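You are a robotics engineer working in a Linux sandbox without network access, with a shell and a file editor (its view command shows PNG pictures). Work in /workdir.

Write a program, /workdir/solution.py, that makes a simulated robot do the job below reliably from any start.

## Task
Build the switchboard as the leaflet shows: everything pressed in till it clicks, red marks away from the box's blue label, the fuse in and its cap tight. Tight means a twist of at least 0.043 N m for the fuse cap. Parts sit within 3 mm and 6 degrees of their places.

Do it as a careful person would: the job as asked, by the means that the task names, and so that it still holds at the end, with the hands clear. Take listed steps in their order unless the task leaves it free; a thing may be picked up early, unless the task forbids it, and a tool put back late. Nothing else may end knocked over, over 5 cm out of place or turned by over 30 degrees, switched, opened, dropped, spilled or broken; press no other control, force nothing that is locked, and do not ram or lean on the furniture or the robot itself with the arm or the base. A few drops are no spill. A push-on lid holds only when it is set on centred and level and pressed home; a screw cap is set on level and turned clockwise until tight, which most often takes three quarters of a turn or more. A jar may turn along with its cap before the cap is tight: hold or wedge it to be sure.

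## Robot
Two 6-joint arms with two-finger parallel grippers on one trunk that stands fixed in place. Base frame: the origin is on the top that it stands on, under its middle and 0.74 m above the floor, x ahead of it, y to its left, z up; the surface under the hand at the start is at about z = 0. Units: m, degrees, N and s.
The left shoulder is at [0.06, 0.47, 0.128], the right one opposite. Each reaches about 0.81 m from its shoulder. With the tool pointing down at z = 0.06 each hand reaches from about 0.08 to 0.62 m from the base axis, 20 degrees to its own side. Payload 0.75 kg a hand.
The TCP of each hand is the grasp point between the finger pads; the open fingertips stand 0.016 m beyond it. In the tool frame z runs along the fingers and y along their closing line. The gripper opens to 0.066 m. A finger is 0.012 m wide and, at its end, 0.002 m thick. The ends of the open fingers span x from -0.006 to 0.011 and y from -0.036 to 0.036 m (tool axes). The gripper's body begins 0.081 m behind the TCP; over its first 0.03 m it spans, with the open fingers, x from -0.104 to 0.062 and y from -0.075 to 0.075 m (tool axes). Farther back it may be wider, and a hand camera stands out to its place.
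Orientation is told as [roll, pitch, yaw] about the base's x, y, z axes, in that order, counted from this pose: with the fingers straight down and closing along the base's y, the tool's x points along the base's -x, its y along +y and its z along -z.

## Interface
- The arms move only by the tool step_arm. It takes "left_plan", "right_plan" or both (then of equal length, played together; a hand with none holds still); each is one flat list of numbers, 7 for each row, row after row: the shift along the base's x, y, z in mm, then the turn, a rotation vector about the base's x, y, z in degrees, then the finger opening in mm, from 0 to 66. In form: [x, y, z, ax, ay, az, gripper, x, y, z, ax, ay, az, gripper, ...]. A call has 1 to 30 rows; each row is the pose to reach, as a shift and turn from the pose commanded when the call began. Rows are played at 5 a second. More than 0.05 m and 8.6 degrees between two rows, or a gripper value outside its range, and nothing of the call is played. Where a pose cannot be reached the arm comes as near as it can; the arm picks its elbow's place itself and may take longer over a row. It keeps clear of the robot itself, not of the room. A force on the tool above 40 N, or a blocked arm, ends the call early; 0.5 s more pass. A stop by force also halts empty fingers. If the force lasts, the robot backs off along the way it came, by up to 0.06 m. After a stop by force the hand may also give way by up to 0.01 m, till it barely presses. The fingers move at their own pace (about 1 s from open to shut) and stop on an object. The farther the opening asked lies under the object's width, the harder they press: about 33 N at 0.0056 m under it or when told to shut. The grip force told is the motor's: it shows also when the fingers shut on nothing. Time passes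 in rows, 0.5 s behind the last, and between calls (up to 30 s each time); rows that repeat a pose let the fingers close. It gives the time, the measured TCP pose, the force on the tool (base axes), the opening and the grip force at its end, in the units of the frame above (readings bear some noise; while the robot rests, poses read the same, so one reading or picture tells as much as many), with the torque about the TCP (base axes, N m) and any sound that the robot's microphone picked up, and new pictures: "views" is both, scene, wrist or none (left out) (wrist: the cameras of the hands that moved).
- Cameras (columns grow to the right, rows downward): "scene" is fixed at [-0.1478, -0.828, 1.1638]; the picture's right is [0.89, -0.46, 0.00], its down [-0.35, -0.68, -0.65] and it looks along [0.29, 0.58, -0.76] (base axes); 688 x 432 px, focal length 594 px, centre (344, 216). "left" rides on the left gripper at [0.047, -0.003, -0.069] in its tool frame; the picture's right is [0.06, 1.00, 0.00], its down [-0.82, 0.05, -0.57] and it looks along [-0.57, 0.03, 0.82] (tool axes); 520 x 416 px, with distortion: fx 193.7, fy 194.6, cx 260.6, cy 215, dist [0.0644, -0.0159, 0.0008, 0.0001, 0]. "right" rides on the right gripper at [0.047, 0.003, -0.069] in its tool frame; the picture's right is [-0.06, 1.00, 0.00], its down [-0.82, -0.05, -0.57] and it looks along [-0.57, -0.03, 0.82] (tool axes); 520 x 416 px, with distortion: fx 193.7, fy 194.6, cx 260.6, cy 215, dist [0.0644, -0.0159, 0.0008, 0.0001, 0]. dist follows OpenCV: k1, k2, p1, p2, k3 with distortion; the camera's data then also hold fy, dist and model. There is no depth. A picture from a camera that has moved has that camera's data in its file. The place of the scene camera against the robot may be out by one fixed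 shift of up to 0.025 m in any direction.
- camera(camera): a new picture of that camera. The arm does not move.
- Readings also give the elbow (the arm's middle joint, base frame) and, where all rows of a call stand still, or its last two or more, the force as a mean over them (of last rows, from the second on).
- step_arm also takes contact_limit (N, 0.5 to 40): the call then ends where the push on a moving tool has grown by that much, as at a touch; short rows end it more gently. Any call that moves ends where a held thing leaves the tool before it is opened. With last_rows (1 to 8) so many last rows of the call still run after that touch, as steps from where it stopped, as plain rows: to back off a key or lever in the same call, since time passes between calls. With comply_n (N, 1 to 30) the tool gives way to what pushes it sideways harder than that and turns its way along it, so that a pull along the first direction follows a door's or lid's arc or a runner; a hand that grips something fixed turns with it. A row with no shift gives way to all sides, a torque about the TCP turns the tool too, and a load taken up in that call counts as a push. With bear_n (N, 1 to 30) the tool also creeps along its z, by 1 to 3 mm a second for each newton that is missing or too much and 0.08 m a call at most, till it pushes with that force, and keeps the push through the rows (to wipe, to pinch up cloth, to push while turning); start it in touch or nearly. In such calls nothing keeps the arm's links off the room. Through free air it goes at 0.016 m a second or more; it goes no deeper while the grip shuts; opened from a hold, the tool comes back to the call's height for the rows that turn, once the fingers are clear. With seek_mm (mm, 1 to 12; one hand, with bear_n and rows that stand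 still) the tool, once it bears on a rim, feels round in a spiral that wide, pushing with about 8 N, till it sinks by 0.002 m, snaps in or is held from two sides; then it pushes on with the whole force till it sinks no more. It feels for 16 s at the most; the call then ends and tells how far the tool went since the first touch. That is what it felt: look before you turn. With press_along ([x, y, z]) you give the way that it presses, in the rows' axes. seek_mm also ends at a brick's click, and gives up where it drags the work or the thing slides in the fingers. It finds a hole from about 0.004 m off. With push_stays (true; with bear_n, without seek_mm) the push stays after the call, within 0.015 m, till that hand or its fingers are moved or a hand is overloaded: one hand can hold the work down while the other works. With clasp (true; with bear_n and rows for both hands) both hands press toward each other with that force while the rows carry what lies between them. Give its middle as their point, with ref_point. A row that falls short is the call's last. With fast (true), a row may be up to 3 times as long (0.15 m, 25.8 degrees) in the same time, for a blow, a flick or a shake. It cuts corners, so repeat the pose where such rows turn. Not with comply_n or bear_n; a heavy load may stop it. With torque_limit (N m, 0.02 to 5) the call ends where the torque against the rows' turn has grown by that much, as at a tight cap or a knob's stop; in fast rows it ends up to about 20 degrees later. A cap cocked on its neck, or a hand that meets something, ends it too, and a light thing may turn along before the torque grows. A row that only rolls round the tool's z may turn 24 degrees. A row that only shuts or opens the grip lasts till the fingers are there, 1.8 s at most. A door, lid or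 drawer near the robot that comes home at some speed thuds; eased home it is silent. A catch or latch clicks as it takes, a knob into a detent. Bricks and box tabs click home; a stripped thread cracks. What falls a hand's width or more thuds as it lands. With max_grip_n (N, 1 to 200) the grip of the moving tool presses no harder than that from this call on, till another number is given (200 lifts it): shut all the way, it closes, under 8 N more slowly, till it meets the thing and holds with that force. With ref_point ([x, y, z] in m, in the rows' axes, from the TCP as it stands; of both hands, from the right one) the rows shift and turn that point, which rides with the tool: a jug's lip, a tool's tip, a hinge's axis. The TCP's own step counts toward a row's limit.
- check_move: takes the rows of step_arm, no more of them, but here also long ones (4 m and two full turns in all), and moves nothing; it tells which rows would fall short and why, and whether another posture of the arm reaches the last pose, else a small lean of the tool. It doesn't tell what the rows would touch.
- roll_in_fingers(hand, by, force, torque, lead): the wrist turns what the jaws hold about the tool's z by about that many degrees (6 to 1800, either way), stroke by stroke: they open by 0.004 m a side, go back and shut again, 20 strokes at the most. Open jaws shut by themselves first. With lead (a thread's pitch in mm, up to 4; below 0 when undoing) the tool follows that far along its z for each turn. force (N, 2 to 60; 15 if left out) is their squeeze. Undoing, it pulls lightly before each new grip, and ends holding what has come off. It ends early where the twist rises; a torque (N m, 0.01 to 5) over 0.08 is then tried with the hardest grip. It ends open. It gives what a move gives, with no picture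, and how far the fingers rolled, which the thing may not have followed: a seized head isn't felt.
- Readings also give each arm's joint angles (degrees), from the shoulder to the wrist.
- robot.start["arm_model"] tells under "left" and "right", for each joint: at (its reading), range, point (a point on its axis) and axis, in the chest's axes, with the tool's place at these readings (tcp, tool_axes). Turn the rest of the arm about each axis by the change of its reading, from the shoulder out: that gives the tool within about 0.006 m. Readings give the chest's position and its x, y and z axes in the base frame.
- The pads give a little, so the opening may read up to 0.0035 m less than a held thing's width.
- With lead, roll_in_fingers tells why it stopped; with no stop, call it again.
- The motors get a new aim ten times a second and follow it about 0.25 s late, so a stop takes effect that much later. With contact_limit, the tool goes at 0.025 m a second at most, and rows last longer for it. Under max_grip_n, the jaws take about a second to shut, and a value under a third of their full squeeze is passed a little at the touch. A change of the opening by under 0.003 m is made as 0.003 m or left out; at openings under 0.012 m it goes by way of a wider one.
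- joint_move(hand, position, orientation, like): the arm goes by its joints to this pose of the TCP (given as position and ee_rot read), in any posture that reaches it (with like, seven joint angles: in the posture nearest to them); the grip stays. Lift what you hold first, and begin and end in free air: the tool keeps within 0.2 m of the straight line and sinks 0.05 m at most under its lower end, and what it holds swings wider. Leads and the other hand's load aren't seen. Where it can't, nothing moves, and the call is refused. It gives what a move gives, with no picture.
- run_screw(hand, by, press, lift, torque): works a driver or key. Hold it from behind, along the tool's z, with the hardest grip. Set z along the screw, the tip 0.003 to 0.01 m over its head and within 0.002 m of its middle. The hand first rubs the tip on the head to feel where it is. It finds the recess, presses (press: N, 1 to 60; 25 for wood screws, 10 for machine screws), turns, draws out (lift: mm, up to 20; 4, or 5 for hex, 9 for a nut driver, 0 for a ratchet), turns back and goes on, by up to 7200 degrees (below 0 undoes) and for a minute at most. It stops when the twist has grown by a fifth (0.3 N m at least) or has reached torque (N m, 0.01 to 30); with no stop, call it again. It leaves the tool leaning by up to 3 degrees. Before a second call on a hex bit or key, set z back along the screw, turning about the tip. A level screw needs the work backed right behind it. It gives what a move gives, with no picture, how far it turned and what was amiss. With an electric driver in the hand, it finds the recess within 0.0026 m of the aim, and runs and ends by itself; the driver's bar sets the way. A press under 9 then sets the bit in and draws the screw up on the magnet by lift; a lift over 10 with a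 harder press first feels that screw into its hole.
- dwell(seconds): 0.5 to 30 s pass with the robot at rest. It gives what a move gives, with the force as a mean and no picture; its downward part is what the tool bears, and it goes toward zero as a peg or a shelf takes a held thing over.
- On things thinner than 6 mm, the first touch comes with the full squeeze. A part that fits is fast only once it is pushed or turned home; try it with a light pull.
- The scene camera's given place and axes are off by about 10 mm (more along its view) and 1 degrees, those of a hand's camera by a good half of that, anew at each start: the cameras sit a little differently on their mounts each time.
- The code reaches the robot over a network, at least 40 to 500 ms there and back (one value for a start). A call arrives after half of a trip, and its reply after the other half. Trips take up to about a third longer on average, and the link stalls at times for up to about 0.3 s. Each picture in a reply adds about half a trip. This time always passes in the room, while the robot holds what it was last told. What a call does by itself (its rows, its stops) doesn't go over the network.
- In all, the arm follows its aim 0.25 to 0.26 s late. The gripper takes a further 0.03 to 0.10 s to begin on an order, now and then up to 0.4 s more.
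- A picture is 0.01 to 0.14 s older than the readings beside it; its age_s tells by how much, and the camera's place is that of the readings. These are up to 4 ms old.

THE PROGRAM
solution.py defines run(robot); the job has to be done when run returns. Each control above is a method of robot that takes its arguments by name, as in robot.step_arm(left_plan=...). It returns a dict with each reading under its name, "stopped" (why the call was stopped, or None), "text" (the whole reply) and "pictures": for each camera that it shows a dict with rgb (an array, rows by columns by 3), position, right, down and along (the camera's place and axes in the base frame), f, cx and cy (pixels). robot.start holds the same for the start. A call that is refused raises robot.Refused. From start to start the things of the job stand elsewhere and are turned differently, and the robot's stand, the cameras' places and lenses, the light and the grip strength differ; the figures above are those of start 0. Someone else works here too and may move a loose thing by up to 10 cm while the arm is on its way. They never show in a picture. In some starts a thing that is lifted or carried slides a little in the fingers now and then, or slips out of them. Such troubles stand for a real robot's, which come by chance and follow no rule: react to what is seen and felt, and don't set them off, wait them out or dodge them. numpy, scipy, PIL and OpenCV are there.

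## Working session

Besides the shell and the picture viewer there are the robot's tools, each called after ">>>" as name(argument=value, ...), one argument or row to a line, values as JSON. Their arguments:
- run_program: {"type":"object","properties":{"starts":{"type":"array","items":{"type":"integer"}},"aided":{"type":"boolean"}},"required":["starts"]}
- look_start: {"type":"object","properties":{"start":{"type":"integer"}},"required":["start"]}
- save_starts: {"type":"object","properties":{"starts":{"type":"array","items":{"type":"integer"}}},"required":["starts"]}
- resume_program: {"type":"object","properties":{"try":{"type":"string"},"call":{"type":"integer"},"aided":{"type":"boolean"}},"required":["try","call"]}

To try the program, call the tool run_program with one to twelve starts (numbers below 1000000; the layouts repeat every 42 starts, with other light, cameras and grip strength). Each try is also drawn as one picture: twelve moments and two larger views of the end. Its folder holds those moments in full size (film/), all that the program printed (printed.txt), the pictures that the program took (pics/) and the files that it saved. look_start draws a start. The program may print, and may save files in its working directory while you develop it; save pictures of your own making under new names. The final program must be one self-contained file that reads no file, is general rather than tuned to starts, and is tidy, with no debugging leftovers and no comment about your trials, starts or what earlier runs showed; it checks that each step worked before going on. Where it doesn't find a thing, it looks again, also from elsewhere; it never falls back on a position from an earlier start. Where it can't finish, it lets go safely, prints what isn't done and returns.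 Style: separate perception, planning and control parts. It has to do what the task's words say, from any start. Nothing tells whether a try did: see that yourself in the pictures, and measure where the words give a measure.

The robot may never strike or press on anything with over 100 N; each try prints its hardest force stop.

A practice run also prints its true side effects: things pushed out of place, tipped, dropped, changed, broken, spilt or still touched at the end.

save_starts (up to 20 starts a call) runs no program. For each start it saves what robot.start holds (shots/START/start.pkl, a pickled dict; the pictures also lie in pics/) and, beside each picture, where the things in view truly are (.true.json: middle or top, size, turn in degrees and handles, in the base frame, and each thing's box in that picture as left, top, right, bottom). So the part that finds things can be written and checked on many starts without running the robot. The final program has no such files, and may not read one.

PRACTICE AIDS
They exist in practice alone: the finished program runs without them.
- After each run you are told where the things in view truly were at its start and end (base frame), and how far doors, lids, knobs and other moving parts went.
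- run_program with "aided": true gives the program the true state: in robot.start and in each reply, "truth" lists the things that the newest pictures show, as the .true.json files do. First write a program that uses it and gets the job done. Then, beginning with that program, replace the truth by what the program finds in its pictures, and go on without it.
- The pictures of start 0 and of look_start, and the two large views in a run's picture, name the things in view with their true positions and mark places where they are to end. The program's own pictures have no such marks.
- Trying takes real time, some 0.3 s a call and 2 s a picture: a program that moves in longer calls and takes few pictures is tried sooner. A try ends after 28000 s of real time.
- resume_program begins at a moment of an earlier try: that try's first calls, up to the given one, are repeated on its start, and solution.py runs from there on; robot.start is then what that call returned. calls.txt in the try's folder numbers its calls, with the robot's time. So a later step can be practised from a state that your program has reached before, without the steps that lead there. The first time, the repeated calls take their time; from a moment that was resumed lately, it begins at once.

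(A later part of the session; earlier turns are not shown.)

```bash
cd /workdir; sed -n '/CHECKPOINT survey/,$p' runs/019_start5/notes.txt | grep -v "take \|  grip\|  held" | cut -c1-260 | head -120
```

```text
[68 p32] CHECKPOINT survey call 68
[68 p32]   plan switch 14.50 [('l', 0, 32, 0.5), ('l', 18, 52, 1.5), ('l', 18, 0, 0.0), ('l', 1, 0, 0.5)] 14 4
[78 p35]   plan switch 8.03 [('l', 26, 53, 1.5), ('l', 26, 0, 0.0), ('l', 1, 0, 0.5)] 13 3
[85 p36]   set down [ 0.18 -0.88 -0.46 -0.38 -0.22 -0.03]
[87 p37]   plan switch 6.50 [('l', 0, 0, 0.0), ('l', 1, 0, 0.5)] 2 2
[96 p40]   plan switch 0.54 [('l', 1, 0, 0.5)] 1 1
[100 p42]   align [ 0.91 -0.12 -1.25  0.14 -0.94  0.03] True True
[105 p42]    borne 1.83 [ 1.4 -1.2  7.6]
[107 p42]   let go at [-0.31  1.19 13.73  0.08  0.05  0.1 ]
[109 p43]    measure switch False score 0.33 len 403 in 0.86 shown 0.95 d [ 0.72 -0.38  5.38  1.12  0.7  -1.79]
[109 p43]   rest False [ 0.  -0.   1.2  0.   0.   0. ]
[114 p43]    borne 14.93 [-0.3  1.7  5.3]
[116 p43]    bear 8 [ 1.3 -1.3 10.9] [ 1.2  -0.32 11.9 ]
[117 p43]    bear 14 [-1.3  1.5 15.3] [ 1.2  -0.32 11.8 ]
[118 p43]    bear 19 [-2.5  0.9 18.3] [ 1.19 -0.32 11.58]
[119 p43]    bear 24 [ 2.4 -2.1 22.4] [ 1.49 -0.02 11.18]
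[120 p43]    bear 28 [ 3.8 -4.3 18.6] [-0.24 -1.37  5.26]
[121 p43]     heard heard: snap
[121 p43]    bear 32 [ 2.2 -3.3 28.6] [-0.13 -1.3  -0.85]
[125 p44]   box crept [ 1.9  -1.69  0.    0.   -0.    0.24]
[125 p44]   seated [-0.    0.02  0.86  0.06  0.05  0.2 ]
[126 p44]   plan socket 8.91 [('r', 0, 15, 0.1), ('r', 1, 14, 2.8)] 2 2
[135 p47]   plan socket 3.05 [('r', 1, 15, 2.4)] 1 1
[139 p49]   align [ 0.41  0.47 -4.15  0.22 -0.19  0.19] True True
[145 p49]   let go at [ 0.34  0.08  8.05  0.02 -0.11  0.35]
[147 p50]   rest True [ 0.05  0.08  0.98  0.08  0.26 -0.25]
[156 p50]    bear 8 [0.5 1.1 9.3] [0.99 0.96 0.55]
[157 p50]    bear 14 [-0.4 -0.5 12.4] [0.79 0.86 0.14]
[158 p50]     heard heard: snap
[158 p50]    bear 19 [ 3.2  5.2 16.4] [ 0.69  0.46 -0.36]
[162 p51]   box crept [-0.25 -0.01  0.   -0.   -0.    0.06]
[162 p51]   seated [-0.04  0.01  0.45  0.27  0.12 -0.07]
[165 p52]   inspect switch 549.77 197.22
[165 p52]   plan switch 15.95 [('l', 0, 32, 2.4), ('l', 4, 52, 1.5), ('l', 4, 0, 0.0), ('l', 1, 0, 0.0)] 14 4
[176 p55]   plan switch 8.09 [('l', 5, 53, 2.1), ('l', 5, 0, 0.0), ('l', 1, 0, 0.0)] 13 3
[182 p56]   set down [-0.46  0.58  0.83 -0.09  0.07  0.04]
[184 p57]   plan switch 6.00 [('l', 0, 0, 0.0), ('l', 1, 0, 0.0)] 2 2
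[193 p60]   plan switch 0.00 [('l', 1, 0, 0.0)] 1 1
[197 p62]   align [ 1.98 -0.64 -1.58 -0.2  -1.48 -0.05] True True
[200 p63]   align [-0.01 -0.74  0.3  -0.14 -0.53  0.06] True True
[204 p63]    borne 7.35 [-1.4  3.4  6.6]
[205 p63] TROUBLE the switch did not go into its slot
[206 p63]   plan switch 0.09 [('l', 1, 2, 0.1)] 1 1
[210 p65]   align [ 1.11  0.05  1.13 -0.05 -0.12 -0.07] True True
[212 p66]   align [ 0.85  0.16 -0.64 -0.12 -0.24 -0.09] True True
[216 p66]    borne 7.31 [-1.2  1.9  9.5]
[217 p66] TROUBLE the switch did not go into its slot
[218 p66]   plan switch 0.12 [('l', 1, 2, 0.1)] 1 1
[222 p68]   align [-0.28  0.22  1.41 -0.03 -0.02  0.14] True True
[228 p68]    borne 1.01 [-0.1 -0.8  7.2]
[230 p68]   let go at [ 0.63  0.43 12.81  0.17 -0.02  0.08]
[232 p69]   rest True [-0.26 -0.66 10.9   1.32 -0.23 -0.8 ]
[239 p69]    borne 1.82 [ 1.1 -1.9  4.8]
[241 p69]    bear 8 [ 0.9 -0.9  8.4] [ 0.14 -0.2  -3.9 ]
[242 p69]    bear 14 [ 0.5 -1.5 13.2] [ 0.64  0.09 -5.3 ]
[243 p69]    bear 19 [ 3.9 -4.7 13.4] [ 0.83 -0.34 -9.92]
[244 p69]     heard heard: snap
[244 p69]    bear 24 [ 1.7 -2.  20.4] [  1.34  -1.05 -11.29]
[248 p70]   box crept [ 0.16 -0.47  0.    0.    0.    0.01]
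[248 p70]   seated [-0.18 -1.    7.25  2.03 -0.11 -0.17]
[248 p70] TROUBLE no socket found
[249 p70] TROUBLE no socket found
[250 p70] TROUBLE no socket found
[251 p70] TROUBLE no socket found
[252 p70] TROUBLE no socket found
[253 p70] CRASH Traceback (most recent call last):
  File "solution.py", line 1884, in run
    try: _run(Tap(robot))
         ~~~~^^^^^^^^^^^^
  File "solution.py", line 1835, in run
    job.persist(job.fit_module, number)
    ~~~~~~~~~~~^^^^^^^^^^^^^^^^^^^^^^^^
  File "solution.py", line 1827, in persist
    raise Trouble('gave up')
solmod.Trouble: gave up

[253 p70] cpu 40.97
```

```bash
cd /workdir; wc -l src/*; cat src/00_head.py src/10_geometry.py src/20_parts.py
```

```text
   19 src/00_head.py
  144 src/10_geometry.py
  147 src/20_parts.py
  339 src/30_vision.py
  359 src/35_world.py
  365 src/40_planning.py
  101 src/50_control.py
  263 src/55_skills.py
   82 src/60_job.py
 1819 total
"""Builds the switchboard of the leaflet with two soft arms and their hand cameras.

Lengths are in mm and angles in radians, except at the robot's interface. Poses are 4 x 4 matrices.
"""
import itertools

import cv2
import numpy as np
from scipy import ndimage
from scipy.optimize import least_squares
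from scipy.spatial import ConvexHull
from scipy.spatial.transform import Rotation

DEG = np.pi / 180
X, Y, Z = np.eye(3)


class Trouble(Exception):
    """A step didn't work out."""
# ======================================================================================================
# Geometry
# ======================================================================================================

def turn(vector):
    """Rotation matrices of rotation vectors."""
    vector = np.asarray(vector, float)
    return Rotation.from_rotvec(vector.reshape(-1, 3)).as_matrix().reshape(vector.shape + (3,))


def rotvec(matrix):
    return Rotation.from_matrix(matrix).as_rotvec()


def rigid(rotation=np.eye(3), place=(0, 0, 0)):
    pose = np.zeros(np.broadcast_shapes(np.shape(rotation)[:-2], np.shape(place)[:-1]) + (4, 4))
    pose[..., :3, :3], pose[..., :3, 3], pose[..., 3, 3] = rotation, place, 1
    return pose


def shift(vector):
    return rigid(place=vector)


def planar(x, y, yaw, z=0):
    x, y, yaw, z = np.broadcast_arrays(x, y, yaw, z)
    return rigid(turn(yaw[..., None] * Z), np.stack([x, y, z], -1))


def inverse(pose):
    back = np.swapaxes(pose[..., :3, :3], -1, -2)
    return rigid(back, -(back @ pose[..., :3, 3:])[..., 0])


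def apply(pose, points):
    """Points (n x 3, or a single one) carried by a pose or by each of a stack of poses."""
    offset = pose[..., :3, 3] if np.ndim(points) == 1 else pose[..., None, :3, 3]
    return np.asarray(points, float) @ np.swapaxes(pose[..., :3, :3], -1, -2) + offset


def twist(change):
    """The pose of a small change: a shift and a rotation vector."""
    change = np.asarray(change, float)
    return rigid(turn(change[..., 3:]), change[..., :3])


def untwist(pose):
    return np.concatenate([pose[..., :3, 3], rotvec(pose[..., :3, :3])], -1)


def adjoint(pose):
    """Takes a small change from a pose's own axes to its parent's."""
    rotation = pose[:3, :3]
    return np.block([[rotation, np.cross(pose[:3, 3], rotation.T).T], [np.zeros((3, 3)), rotation]])


def blend(first, last, shares):
    """Poses on the straight way between two."""
    shares = np.asarray(shares, float)[..., None]
    swing = rotvec(last[:3, :3] @ first[:3, :3].T)
    return rigid(turn(shares * swing) @ first[:3, :3], first[:3, 3] + shares * (last[:3, 3] - first[:3, 3]))


def norm(vectors):
    return np.sqrt(np.einsum('...i,...i', vectors, vectors))


def unit(vectors):
    return vectors / (norm(vectors)[..., None] + 1e-12)


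def heading(vector):
    return np.arctan2(vector[..., 1], vector[..., 0])


def angle_between(first, second):
    return np.arccos(np.clip((unit(first) * unit(second)).sum(-1), -1, 1))


def lattice(*axes):
    return np.stack(np.meshgrid(*axes, indexing='ij'), -1).reshape(-1, len(axes)).astype(float)


# ======================================================================================================
# The robot's build
# ======================================================================================================

HANDS = ('left', 'right')
SIDE = {'left': 1, 'right': -1}
SHOULDER = {hand: np.array([60, 470 * SIDE[hand], 128.0]) for hand in HANDS}
UPPER_ARM, FOREARM, HAND_LENGTH = np.array([59.45, 0, 300]), 300.0, 199.8
JOINT_RANGE = np.array([[-175, 175], [-104, 70], [2, 178], [-175, 175], [-105, 126], [-175, 175]]) * DEG
DOWN = np.diag([-1.0, 1, -1])
OPEN = 66.0

# Edges of a finger, told from the plane of its pad: the tip's two corners and the ways back from them.
TIP_FRONT, TIP_REAR = np.array([7.685, 0.254, 16.06]), np.array([-2.148, -0.157, 14.87])
EDGE_FRONT, EDGE_REAR = np.array([0.183, 0.485, -1]), np.array([-0.374, 0.105, -1])
TIP = np.array([2.8, 0, 15.5])
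CAMERA_MOUNT = {
    hand: rigid(Rotation.from_matrix([[0.06 * s, -0.8168, -0.5738], [0.9982, 0.049 * s, 0.0342 * s],
                                      [0, -0.5748, 0.8183]]).as_matrix(), (46.8, -2.75 * s, -68.5))
    for hand, s in SIDE.items()}


def chain(hand, joints):
    """The tool's pose and the places of elbow and wrist at these joint angles."""
    angle = np.moveaxis(np.asarray(joints, float), -1, 0)[..., None]
    roll = -SIDE[hand] * Z
    rotation = turn(angle[0] * roll) @ turn(angle[1] * Y)
    elbow = SHOULDER[hand] + rotation @ UPPER_ARM
    rotation = rotation @ turn(angle[2] * Y)
    wrist = elbow + rotation[..., 2] * FOREARM
    rotation = rotation @ turn(angle[3] * roll) @ turn(angle[4] * Y) @ turn(angle[5] * roll)
    return rigid(rotation, wrist + rotation[..., 2] * HAND_LENGTH), elbow, wrist


def solve_joints(hand, pose):
    """Joint angles, elbow up, for tool poses. Beyond its reach the arm is left straight."""
    sign, upper = -SIDE[hand], norm(UPPER_ARM)
    wrist = pose[..., :3, 3] - pose[..., :3, 2] * HAND_LENGTH - SHOULDER[hand]
    azimuth, crank = heading(wrist), np.arctan2(UPPER_ARM[0], UPPER_ARM[2])
    bend = np.arccos(np.clip((norm(wrist) ** 2 - upper ** 2 - FOREARM ** 2) / (2 * upper * FOREARM), -1, 1))
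    lean = (np.arctan2(norm(wrist[..., :2]), wrist[..., 2])
            - np.arctan2(FOREARM * np.sin(bend), upper + FOREARM * np.cos(bend)))
    rest = turn(-(lean + bend)[..., None] * Y) @ turn(-azimuth[..., None] * Z) @ pose[..., :3, :3]
    return np.stack([sign * azimuth, lean - crank, bend + crank,
                     sign * np.arctan2(rest[..., 1, 2], rest[..., 0, 2]),
                     np.arccos(np.clip(rest[..., 2, 2], -1, 1)),
                     sign * np.arctan2(rest[..., 2, 1], -rest[..., 2, 0])], -1)


def gravity_load(hand, joints):
    """The links' weight about each joint, in units of one link at 100 mm."""
    pose, elbow, wrist = chain(hand, joints)
    middles = [(SHOULDER[hand] + elbow) / 2, (elbow + wrist) / 2, wrist + 80 * pose[..., :3, 2]]
    across = turn(-SIDE[hand] * joints[..., :1] * Z)[..., 1]
    along = unit(wrist - elbow) * -SIDE[hand]
    pitch = (turn(joints[..., 3:4] * along) @ across[..., None])[..., 0]
    load = np.zeros(np.shape(joints))
    for joint, point, axis, first in ((1, SHOULDER[hand], across, 0), (2, elbow, across, 1),
                                      (3, wrist, along, 2), (4, wrist, pitch, 2)):
        load[..., joint] = sum((np.cross(m - point, -Z) * axis).sum(-1) for m in middles[first:]) / 100
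    return load
# ======================================================================================================
# The parts, and where the leaflet puts them
# ======================================================================================================

# Classes of pixels, and the paints of the parts: a class and a colour in a white-balanced picture.
TABLE, WHITE, DARK, SLATE, WARM, RED, GREEN = range(7)
PAINT = {'table': (TABLE, (85, 112, 106)), 'white': (WHITE, (165, 172, 176)), 'steel': (WHITE, (110, 125, 140)),
         'dark': (DARK, (46, 48, 56)), 'black': (DARK, (24, 24, 28)), 'slate': (SLATE, (95, 105, 122)),
         'tan': (WARM, (150, 135, 85)), 'wood': (WARM, (160, 125, 80)), 'yellow': (WARM, (140, 135, 40)),
         'red': (RED, (140, 40, 40)), 'green': (GREEN, (35, 120, 60))}

PITCH, ROW, PLATE_TOP = 22.5, 39.0, 40.0
BODY_HEIGHT, FACE_HEIGHT = 22.0, 31.0
NARROW = ('switch', 'fuse holder', 'pilot light', 'bell push')
WIDE = ('socket', 'regulator')


def cuboid(xs, ys, zs):
    return lattice(xs, ys, zs)


def rod(radius, zs, x=0, y=0, sides=16):
    angles = np.arange(sides) * 2 * np.pi / sides
    return np.array([(x + radius * np.cos(a), y + radius * np.sin(a), z) for z in zs for a in angles])


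def both(half):
    return -half, half


class Shape:
    """A part as painted convex solids, with points along its edges and the ways in which it can rest."""

    def __init__(self, solids, rests, turns=1, spacing=2.0):
        self.turns = turns
        self.classes = np.array([PAINT[paint][0] for paint, _ in solids])
        self.colours = np.array([PAINT[paint][1] for paint, _ in solids], float)
        self.solids = [corners for _, corners in solids]
        self.corners = np.concatenate(self.solids)
        self.low, self.high = self.corners.min(0), self.corners.max(0)
        self.middle, self.radius = (self.low + self.high) / 2, norm(self.high - self.low) / 2
        self.rests = [self.resting(turn(np.array(rest) * DEG)) for rest in rests]
        planes, edges = [], []
        for corners in self.solids:
            hull = ConvexHull(corners)
            _, first, face = np.unique(hull.equations.round(4) + 0.0, axis=0, return_index=True, return_inverse=True)
            planes.append(hull.equations[first])
            for one, (triangle, neighbours) in enumerate(zip(hull.simplices, hull.neighbors)):
                for corner, other in enumerate(neighbours):
                    if other > one and face[one] != face[other]:
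                        a, b = corners[np.delete(triangle, corner)]
                        count = max(1, round(norm(b - a) / spacing))
                        edges += [(a + (b - a) * (k + 0.5) / count, (b - a) / count,
                                   hull.equations[one, :3], hull.equations[other, :3]) for k in range(count)]
        self.planes = np.concatenate(planes)
        self.owner = np.repeat(np.arange(len(planes)), [len(p) for p in planes])
        self.first_plane = np.searchsorted(self.owner, np.arange(len(planes)))
        edges = np.array(edges)
        self.points, self.steps, self.sides = edges[:, 0], edges[:, 1], edges[:, 2:]

    def resting(self, rotation):
        """The pose in which the part, turned so, lies on the table with its middle over the origin."""
        middle = rotation @ self.middle
        return rigid(rotation, (-middle[0], -middle[1], -(self.corners @ rotation[2]).min()))

    def cast(self, origin, rays):
        """For each ray: how far along it the part is met, on which solid, and the normal there."""
        slope = (self.planes[:, :3] @ rays.T).astype(np.float32)
        slope[slope == 0] = 1e-9
        depth = -(self.planes[:, :3] @ origin + self.planes[:, 3]).astype(np.float32)[:, None] / slope
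        entries = np.where(slope < 0, depth, -np.inf)
        near = np.maximum.reduceat(entries, self.first_plane)
        far = np.minimum.reduceat(np.where(slope > 0, depth, np.inf), self.first_plane)
        near[(near > far) | (near < 0)] = np.inf
        solid = near.argmin(0)
        face = np.where(self.owner[:, None] == solid, entries, -np.inf).argmax(0)
        return near.min(0), solid, self.planes[face, :3]

    def distance(self, points):
        """From the part's bounding box; below zero inside it."""
        beyond = np.abs(points - self.middle) - (self.high - self.low) / 2
        return norm(np.maximum(beyond, 0)) + np.maximum.reduce(list(np.moveaxis(beyond, -1, 0))).clip(max=0)


def box_shape():
    wall, slot, divider = 3, 19.45, 1.57
    x, y, plate = 88 - wall, 78 - wall, (PLATE_TOP - 12, PLATE_TOP)
    solids = [('white', cuboid(both(88), (s * y, s * 78), (0, PLATE_TOP))) for s in both(1)]
    solids += [('white', cuboid((s * x, s * 88), both(y), (0, PLATE_TOP))) for s in both(1)]
    solids += [('slate', cuboid(both(x), ys, plate)) for ys in ((-y, -ROW - slot), both(ROW - slot), (ROW + slot, y))]
    for row, cuts in ((ROW, (-2, 0, 1)), (-ROW, (-2, -1, 0, 1))):
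        bars = [(s * x, s * (3 * PITCH - divider)) for s in both(1)]
        bars += [(cut * PITCH - divider, cut * PITCH + divider) for cut in cuts]
        solids += [('slate', cuboid(xs, (row - slot, row + slot), plate)) for xs in bars]
    return Shape(solids + [('black', cuboid(both(x), both(y), (1, 15)))], [(0, 0, 0)], spacing=3.0)


def module_shape(wide, face, turns=1):
    body, cap = (20.5, 22.2) if wide else (9.3, 11.0)
    foot = cuboid(both(body - 2), both(17.1), [0])
    solids = [('dark', np.concatenate([foot, cuboid(both(body), both(19.1), (3, BODY_HEIGHT))])),
              ('white', cuboid(both(cap), both(22.5), (BODY_HEIGHT, FACE_HEIGHT)))]
    rests = [(0, 0, 0), (0, 85, 0), (0, -85, 0), (80, 0, 0), (-80, 0, 0), (0, 180, 0)]
    return Shape(solids + face, rests, turns)


def rocker(half, ys, proud):
    """A piece of the switch's sloping rocker."""
    return np.array([(x, y, z) for x in both(half) for y in ys for z in (30, 33.5 - 0.067 * y + proud)])


def frame_shape():
    bars = [cuboid(both(74), (s * 22.9, s * 29.3), (0, 8)) for s in both(1)]
    bars += [cuboid((s * 67.7, s * 74), both(22.9), (0, 8)) for s in both(1)]
    return Shape([('tan', bar) for bar in bars], [(0, 0, 0)], turns=2, spacing=3.0)


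PRINT = (30, FACE_HEIGHT + 0.1)
ROUND_RESTS = [(0, 0, 0), (0, 90, 0), (0, 180, 0)]
SHAPES = {
    'box': box_shape(),
    'switch': module_shape(False, [('white', rocker(9.4, both(20.5), 0)), ('red', rocker(4, (15.6, 18.5), 0.1))]),
    'fuse holder': module_shape(False, [('dark', rod(5.9, (30, 35.2)))], turns=2),
    'pilot light': module_shape(False, [('green', cuboid(both(6.3), both(13.1), (30, 32)))], turns=2),
    'bell push': module_shape(False, [('yellow', cuboid(both(9), (-16.6, 13.4), (30, 33.3))),
                                      ('red', cuboid(both(3.8), (16.6, 19.5), PRINT))]),
    'socket': module_shape(True, [('red', cuboid(both(3.9), (18.1, 20.9), PRINT)),
                                  ('black', rod(4.1, PRINT, 0, 10.4, 10))]
                           + [('black', rod(2.7, PRINT, x, -11.6, 8)) for x in both(9.55)]),
    'regulator': module_shape(True, [('red', cuboid(both(3.9), (17.2, 20), PRINT)), ('steel', rod(3, (30, 40.5)))]),
    'frame': frame_shape(),
    'knob': Shape([('dark', rod(12.4, (0, 16))), ('red', cuboid(both(1.5), (1, 12), (15, 16.4)))], ROUND_RESTS),
    'fuse cap': Shape([('dark', rod(9.5, (0, 18)))], ROUND_RESTS, turns=12),
    'fuse': Shape([('steel', rod(3, (0, 5), sides=12)), ('white', rod(3, (5, 27), sides=12)),
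                   ('steel', rod(3, (27, 32), sides=12))], ROUND_RESTS[:2], turns=12),
    'block': Shape([('wood', cuboid(both(22), both(22), (0, 15.5)))], [(0, 0, 0)], turns=4),
}
FUSE_IN_BLOCK = shift(5 * Z)

# The modules in the leaflet's order, each with its middle in the box's frame. The blue label is at -y.
SLOTS = [(kind, shift((x * PITCH, y, PLATE_TOP - BODY_HEIGHT))) for kind, x, y in (
    ('switch', -2.5, ROW), ('socket', -1, ROW), ('switch', 0.5, ROW), ('socket', 2, ROW),
    ('fuse holder', -2.5, -ROW), ('pilot light', -1.5, -ROW), ('switch', -0.5, -ROW),
    ('bell push', 0.5, -ROW), ('regulator', 2, -ROW))]
FRAME_SEATS = [shift((0, y, PLATE_TOP)) for y in (ROW, -ROW)]
STOCK = {'box': 1, 'switch': 3, 'fuse holder': 1, 'pilot light': 1, 'bell push': 1, 'socket': 2, 'regulator': 1,
         'frame': 2, 'knob': 1, 'fuse cap': 1, 'block': 1, 'fuse': 1}
```

```bash
cd /workdir; cat src/30_vision.py
```

```text
# ======================================================================================================
# Perception: single pictures
# ======================================================================================================

TABLE_COLOUR = np.array(PAINT['table'][1], float)
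# How far a pixel's class (columns) speaks for the class that is expected there (rows).
SUPPORT = np.array([[1.0, -0.5, -0.3, -0.5, -1.0, -1.0, -1.0],
                    [-1.0, 1.0, -0.6, 0.0, -0.6, -0.6, -0.6],
                    [-1.0, -0.4, 1.0, 0.8, -0.2, -0.6, -0.6],
                    [-1.0, 0.1, 0.0, 1.0, -0.6, -0.6, -0.6],
                    [-1.0, -0.2, 0.0, -0.6, 1.0, 0.3, -0.6],
                    [-1.0, -0.3, -0.3, -0.3, 0.3, 3.0, -0.6],
                    [-0.3, -0.6, -0.3, -0.6, -0.6, -0.6, 1.5]], np.float32)


class View:
    """A hand camera's picture, with the arm's readings beside it.

    It is white-balanced on the table, whose hue is taken from this and the camera's earlier pictures (casts).
    """

    def __init__(self, picture, hand, joints, opening, casts=()):
        self.hand, self.joints, self.opening = hand, joints, opening
        self.focal = np.array([picture['f'], picture.get('fy', picture['f'])])
        self.centre = np.array([picture['cx'], picture['cy']])
        self.lens = np.array(picture.get('dist', np.zeros(5)), float)
        raw = picture['rgb'].astype(np.float32) + 1
        self.size = np.array(raw.shape[1::-1])
        small = cv2.resize(raw, None, fx=0.25, fy=0.25, interpolation=cv2.INTER_AREA).reshape(-1, 3)
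        hues = small / small[:, 1:2]
        table = (hues[:, 0] < 0.85) & (hues[:, 2] > 0.8) & (hues[:, 2] < 1.04) & (small[:, 1] > 45)
        self.cast = np.median(hues[table], 0) if table.mean() > 0.02 else TABLE_COLOUR / TABLE_COLOUR[1]
        cast = np.median([self.cast, *casts], 0)
        table &= np.abs(hues - cast).max(1) < 0.05
        level = np.median(small[table, 1]) if table.mean() > 0.02 else 85
        self.image = raw * (TABLE_COLOUR / cast / level).astype(np.float32)
        self.labels = classify(self.image)
        self.hidden = np.zeros(raw.shape[:2], bool)

    def project(self, points):
        """Pixels of points in the camera's frame."""
        x, y = np.moveaxis(points[..., :2] / np.maximum(points[..., 2:], 1e-3), -1, 0)
        r2 = np.minimum(x * x + y * y, 3.5)
        k1, k2, p1, p2 = self.lens[:4]
        gain = 1 + r2 * (k1 + r2 * k2)
        return np.stack([x * gain + 2 * p1 * x * y + p2 * (r2 + 2 * x * x),
                         y * gain + 2 * p2 * x * y + p1 * (r2 + 2 * y * y)], -1) * self.focal + self.centre

    def rays(self, pixels):
        rays = np.ones(np.shape(pixels)[:-1] + (3,))
        rays[..., :2] = (pixels - self.centre) / self.focal
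        for _ in range(4):
            rays[..., :2] += (pixels - self.project(rays)) / self.focal / 1.05
        return rays

    def sample(self, pixels):
        return cv2.remap(self.image, pixels.astype(np.float32), None, cv2.INTER_LINEAR,
                         borderMode=cv2.BORDER_REPLICATE)

    def label_at(self, points, labels=None):
        """The class that shows where these points of the camera's frame lie; -1 where the picture doesn't tell."""
        pixels = np.rint(self.project(points)).astype(int)
        inside = (points[..., 2] > 10) & ((pixels > 2) & (pixels < self.size - 3)).all(-1)
        column, row = np.moveaxis(pixels * inside[..., None], -1, 0)
        return np.where(inside & ~self.hidden[row, column], (self.labels if labels is None else labels)[row, column], -1)

    def hide_fingers(self, mount):
        mask = np.zeros(self.hidden.shape, np.uint8)
        edge = np.array([TIP_FRONT + EDGE_FRONT * back for back in (42, 30, 15, 0)]
                        + [TIP_REAR + EDGE_REAR * back for back in (0, 25, 50, 65)]) + self.opening / 2 * Y
        for side in both(1):
            pixels = self.project(apply(inverse(mount), edge * (1, side, 1)))
            out, bottom = self.centre[0] + side * self.size[0], 2 * self.size[1]
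            outline = [(out, pixels[0, 1] - 12), pixels[0] - (0, 6), *pixels[1:], (pixels[-1, 0], bottom), (out, bottom)]
            cv2.fillPoly(mask, [np.rint(outline).astype(np.int32)], 1)
        self.hidden = cv2.dilate(mask, np.ones((7, 7), np.uint8)) > 0


def classify(image):
    """The class of each pixel, from its brightness and hue against the table's."""
    red, green, blue = np.log(cv2.GaussianBlur(image, (0, 0), 0.7) / TABLE_COLOUR.astype(np.float32)).transpose(2, 0, 1)
    light, rosy, bluish = (red + green + blue) / 3, red - green, blue - green
    labels = np.full(light.shape, TABLE, np.int8)
    labels[(rosy > 0.11) & (light > -0.2)] = WHITE
    labels[light > 0.42] = WHITE
    labels[(rosy > 0.08) & (bluish > 0.14) & (light < 0.35)] = SLATE
    labels[(light < -0.7) | ((light < -0.33) & (rosy > 0.11))] = DARK
    labels[(rosy > 0.15) & (bluish < -0.2) & (light > -0.8)] = WARM
    labels[(rosy > 0.62) & (bluish > -0.25) & (light > -0.8)] = RED
    labels[(rosy < -0.25) & (bluish < -0.2) & (light > -0.8)] = GREEN
    return labels


def render(scene, rays):
    """What the rays meet of the (shape, pose in the camera's frame) pairs: depth, item, class and normal."""
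    depth, item = np.full(len(rays), np.inf), np.full(len(rays), -1)
    label, colour, normal = np.full(len(rays), TABLE), np.tile(TABLE_COLOUR, (len(rays), 1)), np.zeros((len(rays), 3))
    directions = unit(rays)
    for index, (shape, pose) in enumerate(scene):
        middle = apply(pose, shape.middle)
        near = np.flatnonzero(middle @ middle - (directions @ middle) ** 2 < shape.radius ** 2)
        if len(near):
            far, solid, facing = shape.cast(inverse(pose)[:3, 3], rays[near] @ pose[:3, :3])
            front = far < depth[near]
            hit = near[front]
            depth[hit], item[hit], normal[hit] = far[front], index, facing[front] @ pose[:3, :3].T
            label[hit], colour[hit] = shape.classes[solid[front]], shape.colours[solid[front]]
    return depth, item, label, colour, normal


def edge_normals(view, points, steps):
    """Pixels of edge points, the edges' normals there, and the steps' lengths in pixels."""
    pixels = view.project(points)
    along = (view.project(points + 0.05 * steps) - pixels) / 0.05
    return pixels, unit(along)[:, ::-1] * (-1, 1), norm(along)


def visible_edges(view, shape, pose, others, up):
    """The edge points that should show, and the change of colour expected across each."""
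    toward = inverse(pose)[:3, 3] - shape.points
    index = np.flatnonzero(((shape.sides * toward[:, None]).sum(-1) > 0).any(1))
    index = index[view.label_at(apply(pose, shape.points[index])) >= 0]
    points = apply(pose, shape.points[index])
    normals = edge_normals(view, points, shape.steps[index] @ pose[:3, :3].T)[1]
    across = np.c_[normals / view.focal, np.zeros(len(index))]
    rays = np.concatenate([points / points[:, 2:] + reach * across for reach in (0.15, -0.15, 1.2, -1.2)])
    depth, item, _, colour, facing = render([(shape, pose), *others], rays)
    colour[item >= 0] *= 0.68 + 0.32 * (facing[item >= 0] @ up)[:, None]
    depth, colour = depth.reshape(4, -1)[:2] - points[:, 2], colour.reshape(4, -1, 3)
    contrast = colour[0] - colour[1]
    good = (np.abs(depth).min(0) < 1) & (depth.min(0) > -1.5) & (norm(contrast) > 25)
    good &= norm(colour[2] - colour[3] - contrast) < 0.5 * norm(contrast)
    return index[good], contrast[good]


def edge_profiles(view, pixels, normals, contrast, reach):
    """How much of the expected change of colour is found at each offset along the normals."""
    offsets = np.arange(-reach - 1, reach + 1.01, 0.5)
    line = pixels[:, None] + offsets[:, None] * normals[:, None]
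    colours = sum(view.sample(line + aside * normals[:, None, ::-1] * (1, -1)) for aside in (-1, 0, 1)) / 3
    change = np.einsum('ijk,ik->ij', colours[:, 4:] - colours[:, :-4], contrast)
    return offsets[2:-2], change / (contrast ** 2).sum(1)[:, None]


def nearest_peaks(offsets, strength, expected, spread):
    """The offset and strength of each profile's best peak near where it is expected."""
    peak = np.zeros(strength.shape, bool)
    peak[:, 1:-1] = (strength[:, 1:-1] >= strength[:, :-2]) & (strength[:, 1:-1] > strength[:, 2:])
    worth = peak * strength * np.exp(-0.5 * ((offsets - np.reshape(expected, (-1, 1))) / spread) ** 2)
    rows, best = np.arange(len(worth)), np.clip(worth.argmax(1), 1, len(offsets) - 2)
    before, top, after = (strength[rows, best + k] for k in (-1, 0, 1))
    fine = np.clip((before - after) / np.minimum(before - 2 * top + after, -1e-6), -1, 1)
    return offsets[best] + 0.25 * fine, np.where(worth[rows, best] > 0, top, 0)


class EdgeFit:
    """A shape's pose in the camera's frame, fitted to a picture's edges from a guess and its covariance.

    score is the share of its edges that were found; information and pull are the normal equations of the
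    picture alone, for a small change of the fitted pose.
    """

    def __init__(self, view, shape, guess, covariance, others, up):
        self.pose, self.score, self.length = guess, 0.0, 0.0
        self.information, self.pull = np.zeros((6, 6)), np.zeros(6)
        prior, scatter = np.linalg.inv(covariance), np.linalg.cholesky(covariance)
        random, reach = np.random.default_rng(0), None
        for _ in range(5):
            index, contrast = visible_edges(view, shape, self.pose, others, up)
            if len(index) < 8:
                self.score = self.length = 0.0
                return
            points = shape.points[index]
            pixels, normals, lengths = edge_normals(view, apply(self.pose, points),
                                                    shape.steps[index] @ self.pose[:3, :3].T)
            nudged = view.project(apply(self.pose @ twist(1e-4 * np.eye(6)), points))
            slope = ((nudged - pixels) * normals).sum(-1).T / 1e-4
            if reach is None:
                doubt = np.percentile(norm(slope @ scatter), 80)
                reach = np.clip(2.5 * doubt, 3, 36)
            offsets, strength = edge_profiles(view, pixels, normals, contrast, int(reach))
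            change = np.zeros(6)
            if reach > 4:
                tries = random.normal(size=(3000, 6)) @ scatter.T * min(1, reach / 2.5 / doubt)
                tries[0] = 0
                some = random.permutation(len(index))[:200]
                smooth = cv2.GaussianBlur(np.clip(strength[some], -0.1, 0.5), (0, 0), reach / 4, sigmaY=0.01)
                smooth[:, [0, -1]] = 0
                cell = np.clip(np.rint(2 * (slope[some] @ tries.T - offsets[0])).astype(int), 0, len(offsets) - 1)
                change = tries[np.take_along_axis(smooth, cell, 1).sum(0).argmax()]
            gone, share = untwist(inverse(guess) @ self.pose), np.minimum(lengths / 3, 1)
            for spread in (4, 3, 2, 1.5) if reach > 4 else (2, 1.5, 1, 1):
                found, height = nearest_peaks(offsets, strength, slope @ change, spread)
                weight = share * np.clip(height / 0.25, 0, 1) ** 2 / (1 + (2 * (found - slope @ change) / spread) ** 2) ** 2
                weight *= 5 / (1 + weight.sum() / 150)
                self.information = slope.T @ (slope * weight[:, None])
                change = np.linalg.solve(self.information + prior, slope.T @ (weight * found) - prior @ gone)
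            miss = found - slope @ change
            self.pose, self.pull = self.pose @ twist(change), slope.T @ (weight * miss)
            self.score = np.average((height > 0.12) & (np.abs(miss) < 0.9), weights=lengths)
            self.length = lengths.sum()
            if reach <= 3 and np.percentile(np.abs(slope @ change), 90) < 0.7:
                return
            reach = max(3, reach / 2.2)


def find_mount(views):
    """The camera's true pose on its hand, from the outline of the fingers at several openings."""
    nominal, edges = CAMERA_MOUNT[views[0].hand], []
    for first, last, count in ((TIP_FRONT + 32 * EDGE_FRONT, TIP_FRONT, 24), (TIP_FRONT, TIP_REAR, 6),
                               (TIP_REAR, TIP_REAR + 45 * EDGE_REAR, 30)):
        edges += [(first + (last - first) * k / (count + 3), unit(last - first)) for k in range(2, count + 2)]
    points, steps = np.swapaxes(edges, 0, 1)
    steps = np.concatenate([steps, steps * (-1, 1, -1)])
    points = [np.concatenate([(points + view.opening / 2 * Y) * (1, side, 1) for side in (1, -1)]) for view in views]

    def mounted(error):
        return shift(error[..., :3]) @ nominal @ twist(error * (0, 0, 0, DEG, DEG, DEG))

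    def outline(error):
        back = inverse(mounted(error))
        return [edge_normals(view, apply(back, p), steps @ back[:3, :3].T)[:2] for view, p in zip(views, points)]

    tries = np.pad(lattice(*[np.arange(-20, 21, 2)] * 3), ((0, 0), (0, 3)))
    worth = np.zeros(len(tries))
    for view, p, (_, normals) in zip(views, points, outline(np.zeros(6))):
        light = np.minimum(np.log(cv2.GaussianBlur(view.image.mean(2), (0, 0), 2.5)), np.log(90))
        pixels = view.project(apply(inverse(mounted(tries)), p[::2]))
        outer, inner = (cv2.remap(light, (pixels + s * normals[::2]).astype(np.float32), None, cv2.INTER_LINEAR,
                                  borderMode=cv2.BORDER_REPLICATE) for s in (4, -4))
        worth += (outer - inner).sum(1)
    error = tries[worth.argmax()]
    for spread in (4, 3, 2, 1.5):
        marks = []
        for view, (pixels, normals) in zip(views, outline(error)):
            found, height = nearest_peaks(*edge_profiles(view, pixels, normals, np.full((len(pixels), 3), 50.0), 8), 0, spread)
            marks.append((pixels + found[:, None] * normals, normals, np.clip(height / 0.3, 0, 1)))

        def misses(trial):
            return np.concatenate([((pixels - mark) * normals).sum(1) * weight
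                                   for (pixels, _), (mark, normals, weight) in zip(outline(trial), marks)]
                                  + [trial / (10, 10, 10, 1.2, 1.2, 1.2)])
        result = least_squares(misses, error, loss='cauchy', f_scale=0.15 * spread, max_nfev=12)
        error = result.x
    sharp = np.concatenate([weight for _, _, weight in marks]) > 0.5
    return mounted(error), np.mean(sharp & (np.abs(result.fun[:-6]) < 0.6))


def match_template(view, labels, camera, shape, rest, seed, span):
    """The pose near a seed, resting so on the table, that explains the most pixels, and the area it explains."""
    corners = apply(rest, shape.corners)
    height, radius = corners[:, 2].max() * 0.85, norm(corners[:, :2]).max()
    cell = max(1.2, radius / 22)
    slant = norm(seed[:2] - camera[:2, 3]) / max(camera[2, 3] - height, 20)
    inner = int((radius + height * min(slant, 1.5)) / cell) + 1
    outer = inner + int(span / cell) + 1
    steps = np.arange(-outer, outer + 1) * cell
    ground = lattice(steps + seed[0], steps + seed[1], [height]).reshape(len(steps), len(steps), 3)
    seen = view.label_at(apply(inverse(camera), ground), labels)
    evidence = {c: np.where(seen < 0, np.float32(-0.1), SUPPORT[c, seen]) for c in set(shape.classes)}
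    core = slice(outer - inner, outer + inner + 1)
    rays = ground[core, core].reshape(-1, 3) - camera[:3, 3]
    near = np.flatnonzero(norm(np.cross(unit(rays), np.r_[seed[:2], height / 2] - camera[:3, 3])) < shape.radius + 4)
    turns = shape.turns if rest[2, 2] > 0.99 else 1
    best = (-np.inf, None)
    for yaw in np.arange(0, 2 * np.pi / turns, min(15 * DEG, 7 / radius)):
        pose = planar(seed[0], seed[1], yaw) @ rest
        depth, solid, _ = shape.cast(apply(inverse(pose), camera[:3, 3]), rays[near] @ pose[:3, :3])
        template = np.full(len(rays), -1)
        template[near] = np.where(np.isfinite(depth), shape.classes[solid], -1)
        template = template.reshape(2 * inner + 1, -1)
        worth = sum(cv2.matchTemplate(e, (template == c).astype(np.float32), cv2.TM_CCORR) for c, e in evidence.items())
        if worth.max() * cell ** 2 > best[0]:
            offset = (np.array(np.unravel_index(worth.argmax(), worth.shape)) - (outer - inner)) * cell
            best = worth.max() * cell ** 2, shift(np.r_[offset, 0]) @ pose
    return best


def window(view, shape, pose, margin):
    """The pixels round a shape, thinned out where there are many, and the size of their grid."""
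    corners = apply(pose, shape.corners)
    if corners[:, 2].max() < 15:
        return np.zeros((0, 2), int), (0, 0), 1
    pixels = view.project(corners[corners[:, 2] >= 15])
    low = np.maximum(pixels.min(0) - margin, 0).astype(int)
    high = np.minimum(pixels.max(0) + margin + 1, view.size).astype(int)
    step = 1 + int(np.sqrt(np.prod(np.maximum(high - low, 0))) / 90)
    columns, rows = (np.arange(a, b, step) for a, b in zip(low, high))
    return lattice(rows, columns)[:, ::-1].astype(int), (len(rows), len(columns)), step


class Likeness:
    """How well the pixels' classes bear out a shape at a pose, among other shapes.

    shown: the share of it that is in view; inside: the share of that which has the right class; bare: the
    share that shows the table instead; around: the share of its surround that shows the table or the others.
    """

    def __init__(self, view, shape, pose, others):
        self.shown = self.inside = self.bare = self.around = self.area = 0.0
        pixels, size, step = window(view, shape, pose, 6)
        if not len(pixels):
            return
        rays = view.rays(pixels)
        _, item, expected, _, _ = render([(shape, pose), *others], rays)
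        whole = render([(shape, pose)], rays)[1] == 0
        seen, free = view.labels[pixels[:, 1], pixels[:, 0]], ~view.hidden[pixels[:, 1], pixels[:, 0]]
        mine = (item == 0) & free
        ring = ndimage.binary_dilation(whole.reshape(size), iterations=max(2, 5 // step))
        ring = (ring & ~ndimage.binary_dilation(whole.reshape(size))).ravel() & free
        if mine.any() and ring.any():
            framed = view.project(apply(pose, shape.points))
            self.shown = mine.sum() / whole.sum() * ((framed > 0) & (framed < view.size)).all(1).mean()
            self.inside, self.bare = np.mean(SUPPORT[expected[mine], seen[mine]] > 0.5), np.mean(seen[mine] == TABLE)
            self.around = np.mean((seen[ring] == TABLE) | (item[ring] > 0))
            self.area = mine.sum() * step ** 2


def variant_support(view, variants, others):
    """For each of several (shape, pose) pairs with one outline, how well its face's markings match the picture."""
    pixels, size, step = window(view, *variants[0], 4)
    rays = view.rays(pixels)
    drawn = [render([variant], rays) for variant in variants]
    solid = np.all([depth < np.inf for depth, *_ in drawn], 0)
    solid &= (drawn[0][0] < render(others, rays)[0]) & ~view.hidden[pixels[:, 1], pixels[:, 0]]
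    face = np.any([normal @ variants[0][1][:3, 2] > 0.9 for *_, normal in drawn], 0)
    telling = ndimage.binary_erosion((solid & face).reshape(size))
    if telling.sum() < 20:
        return np.zeros(len(variants))

    def logs(colours, blur):
        return np.log(cv2.GaussianBlur(colours.reshape(*size, 3).astype(np.float32), (0, 0), blur) + 15)[telling]
    seen = logs(view.image[pixels[:, 1], pixels[:, 0]], 0.6)
    misses = np.array([logs(colour, 0.6 + 0.5 / step) - seen for _, _, _, colour, _ in drawn])
    plain = np.ptp(misses, axis=0).max(1)
    misses -= np.median(misses[0, plain <= np.percentile(plain, 20) + 0.02], 0).clip(-0.9, 0.9).mean()
    misses -= np.median(misses, 1, keepdims=True).clip(-0.08, 0.08)
    costs = 0.5 * misses.mean(2) ** 2 + 6 * misses.var(2)
    return -8 * step ** 2 * np.minimum(costs, 0.5).sum(1)
```

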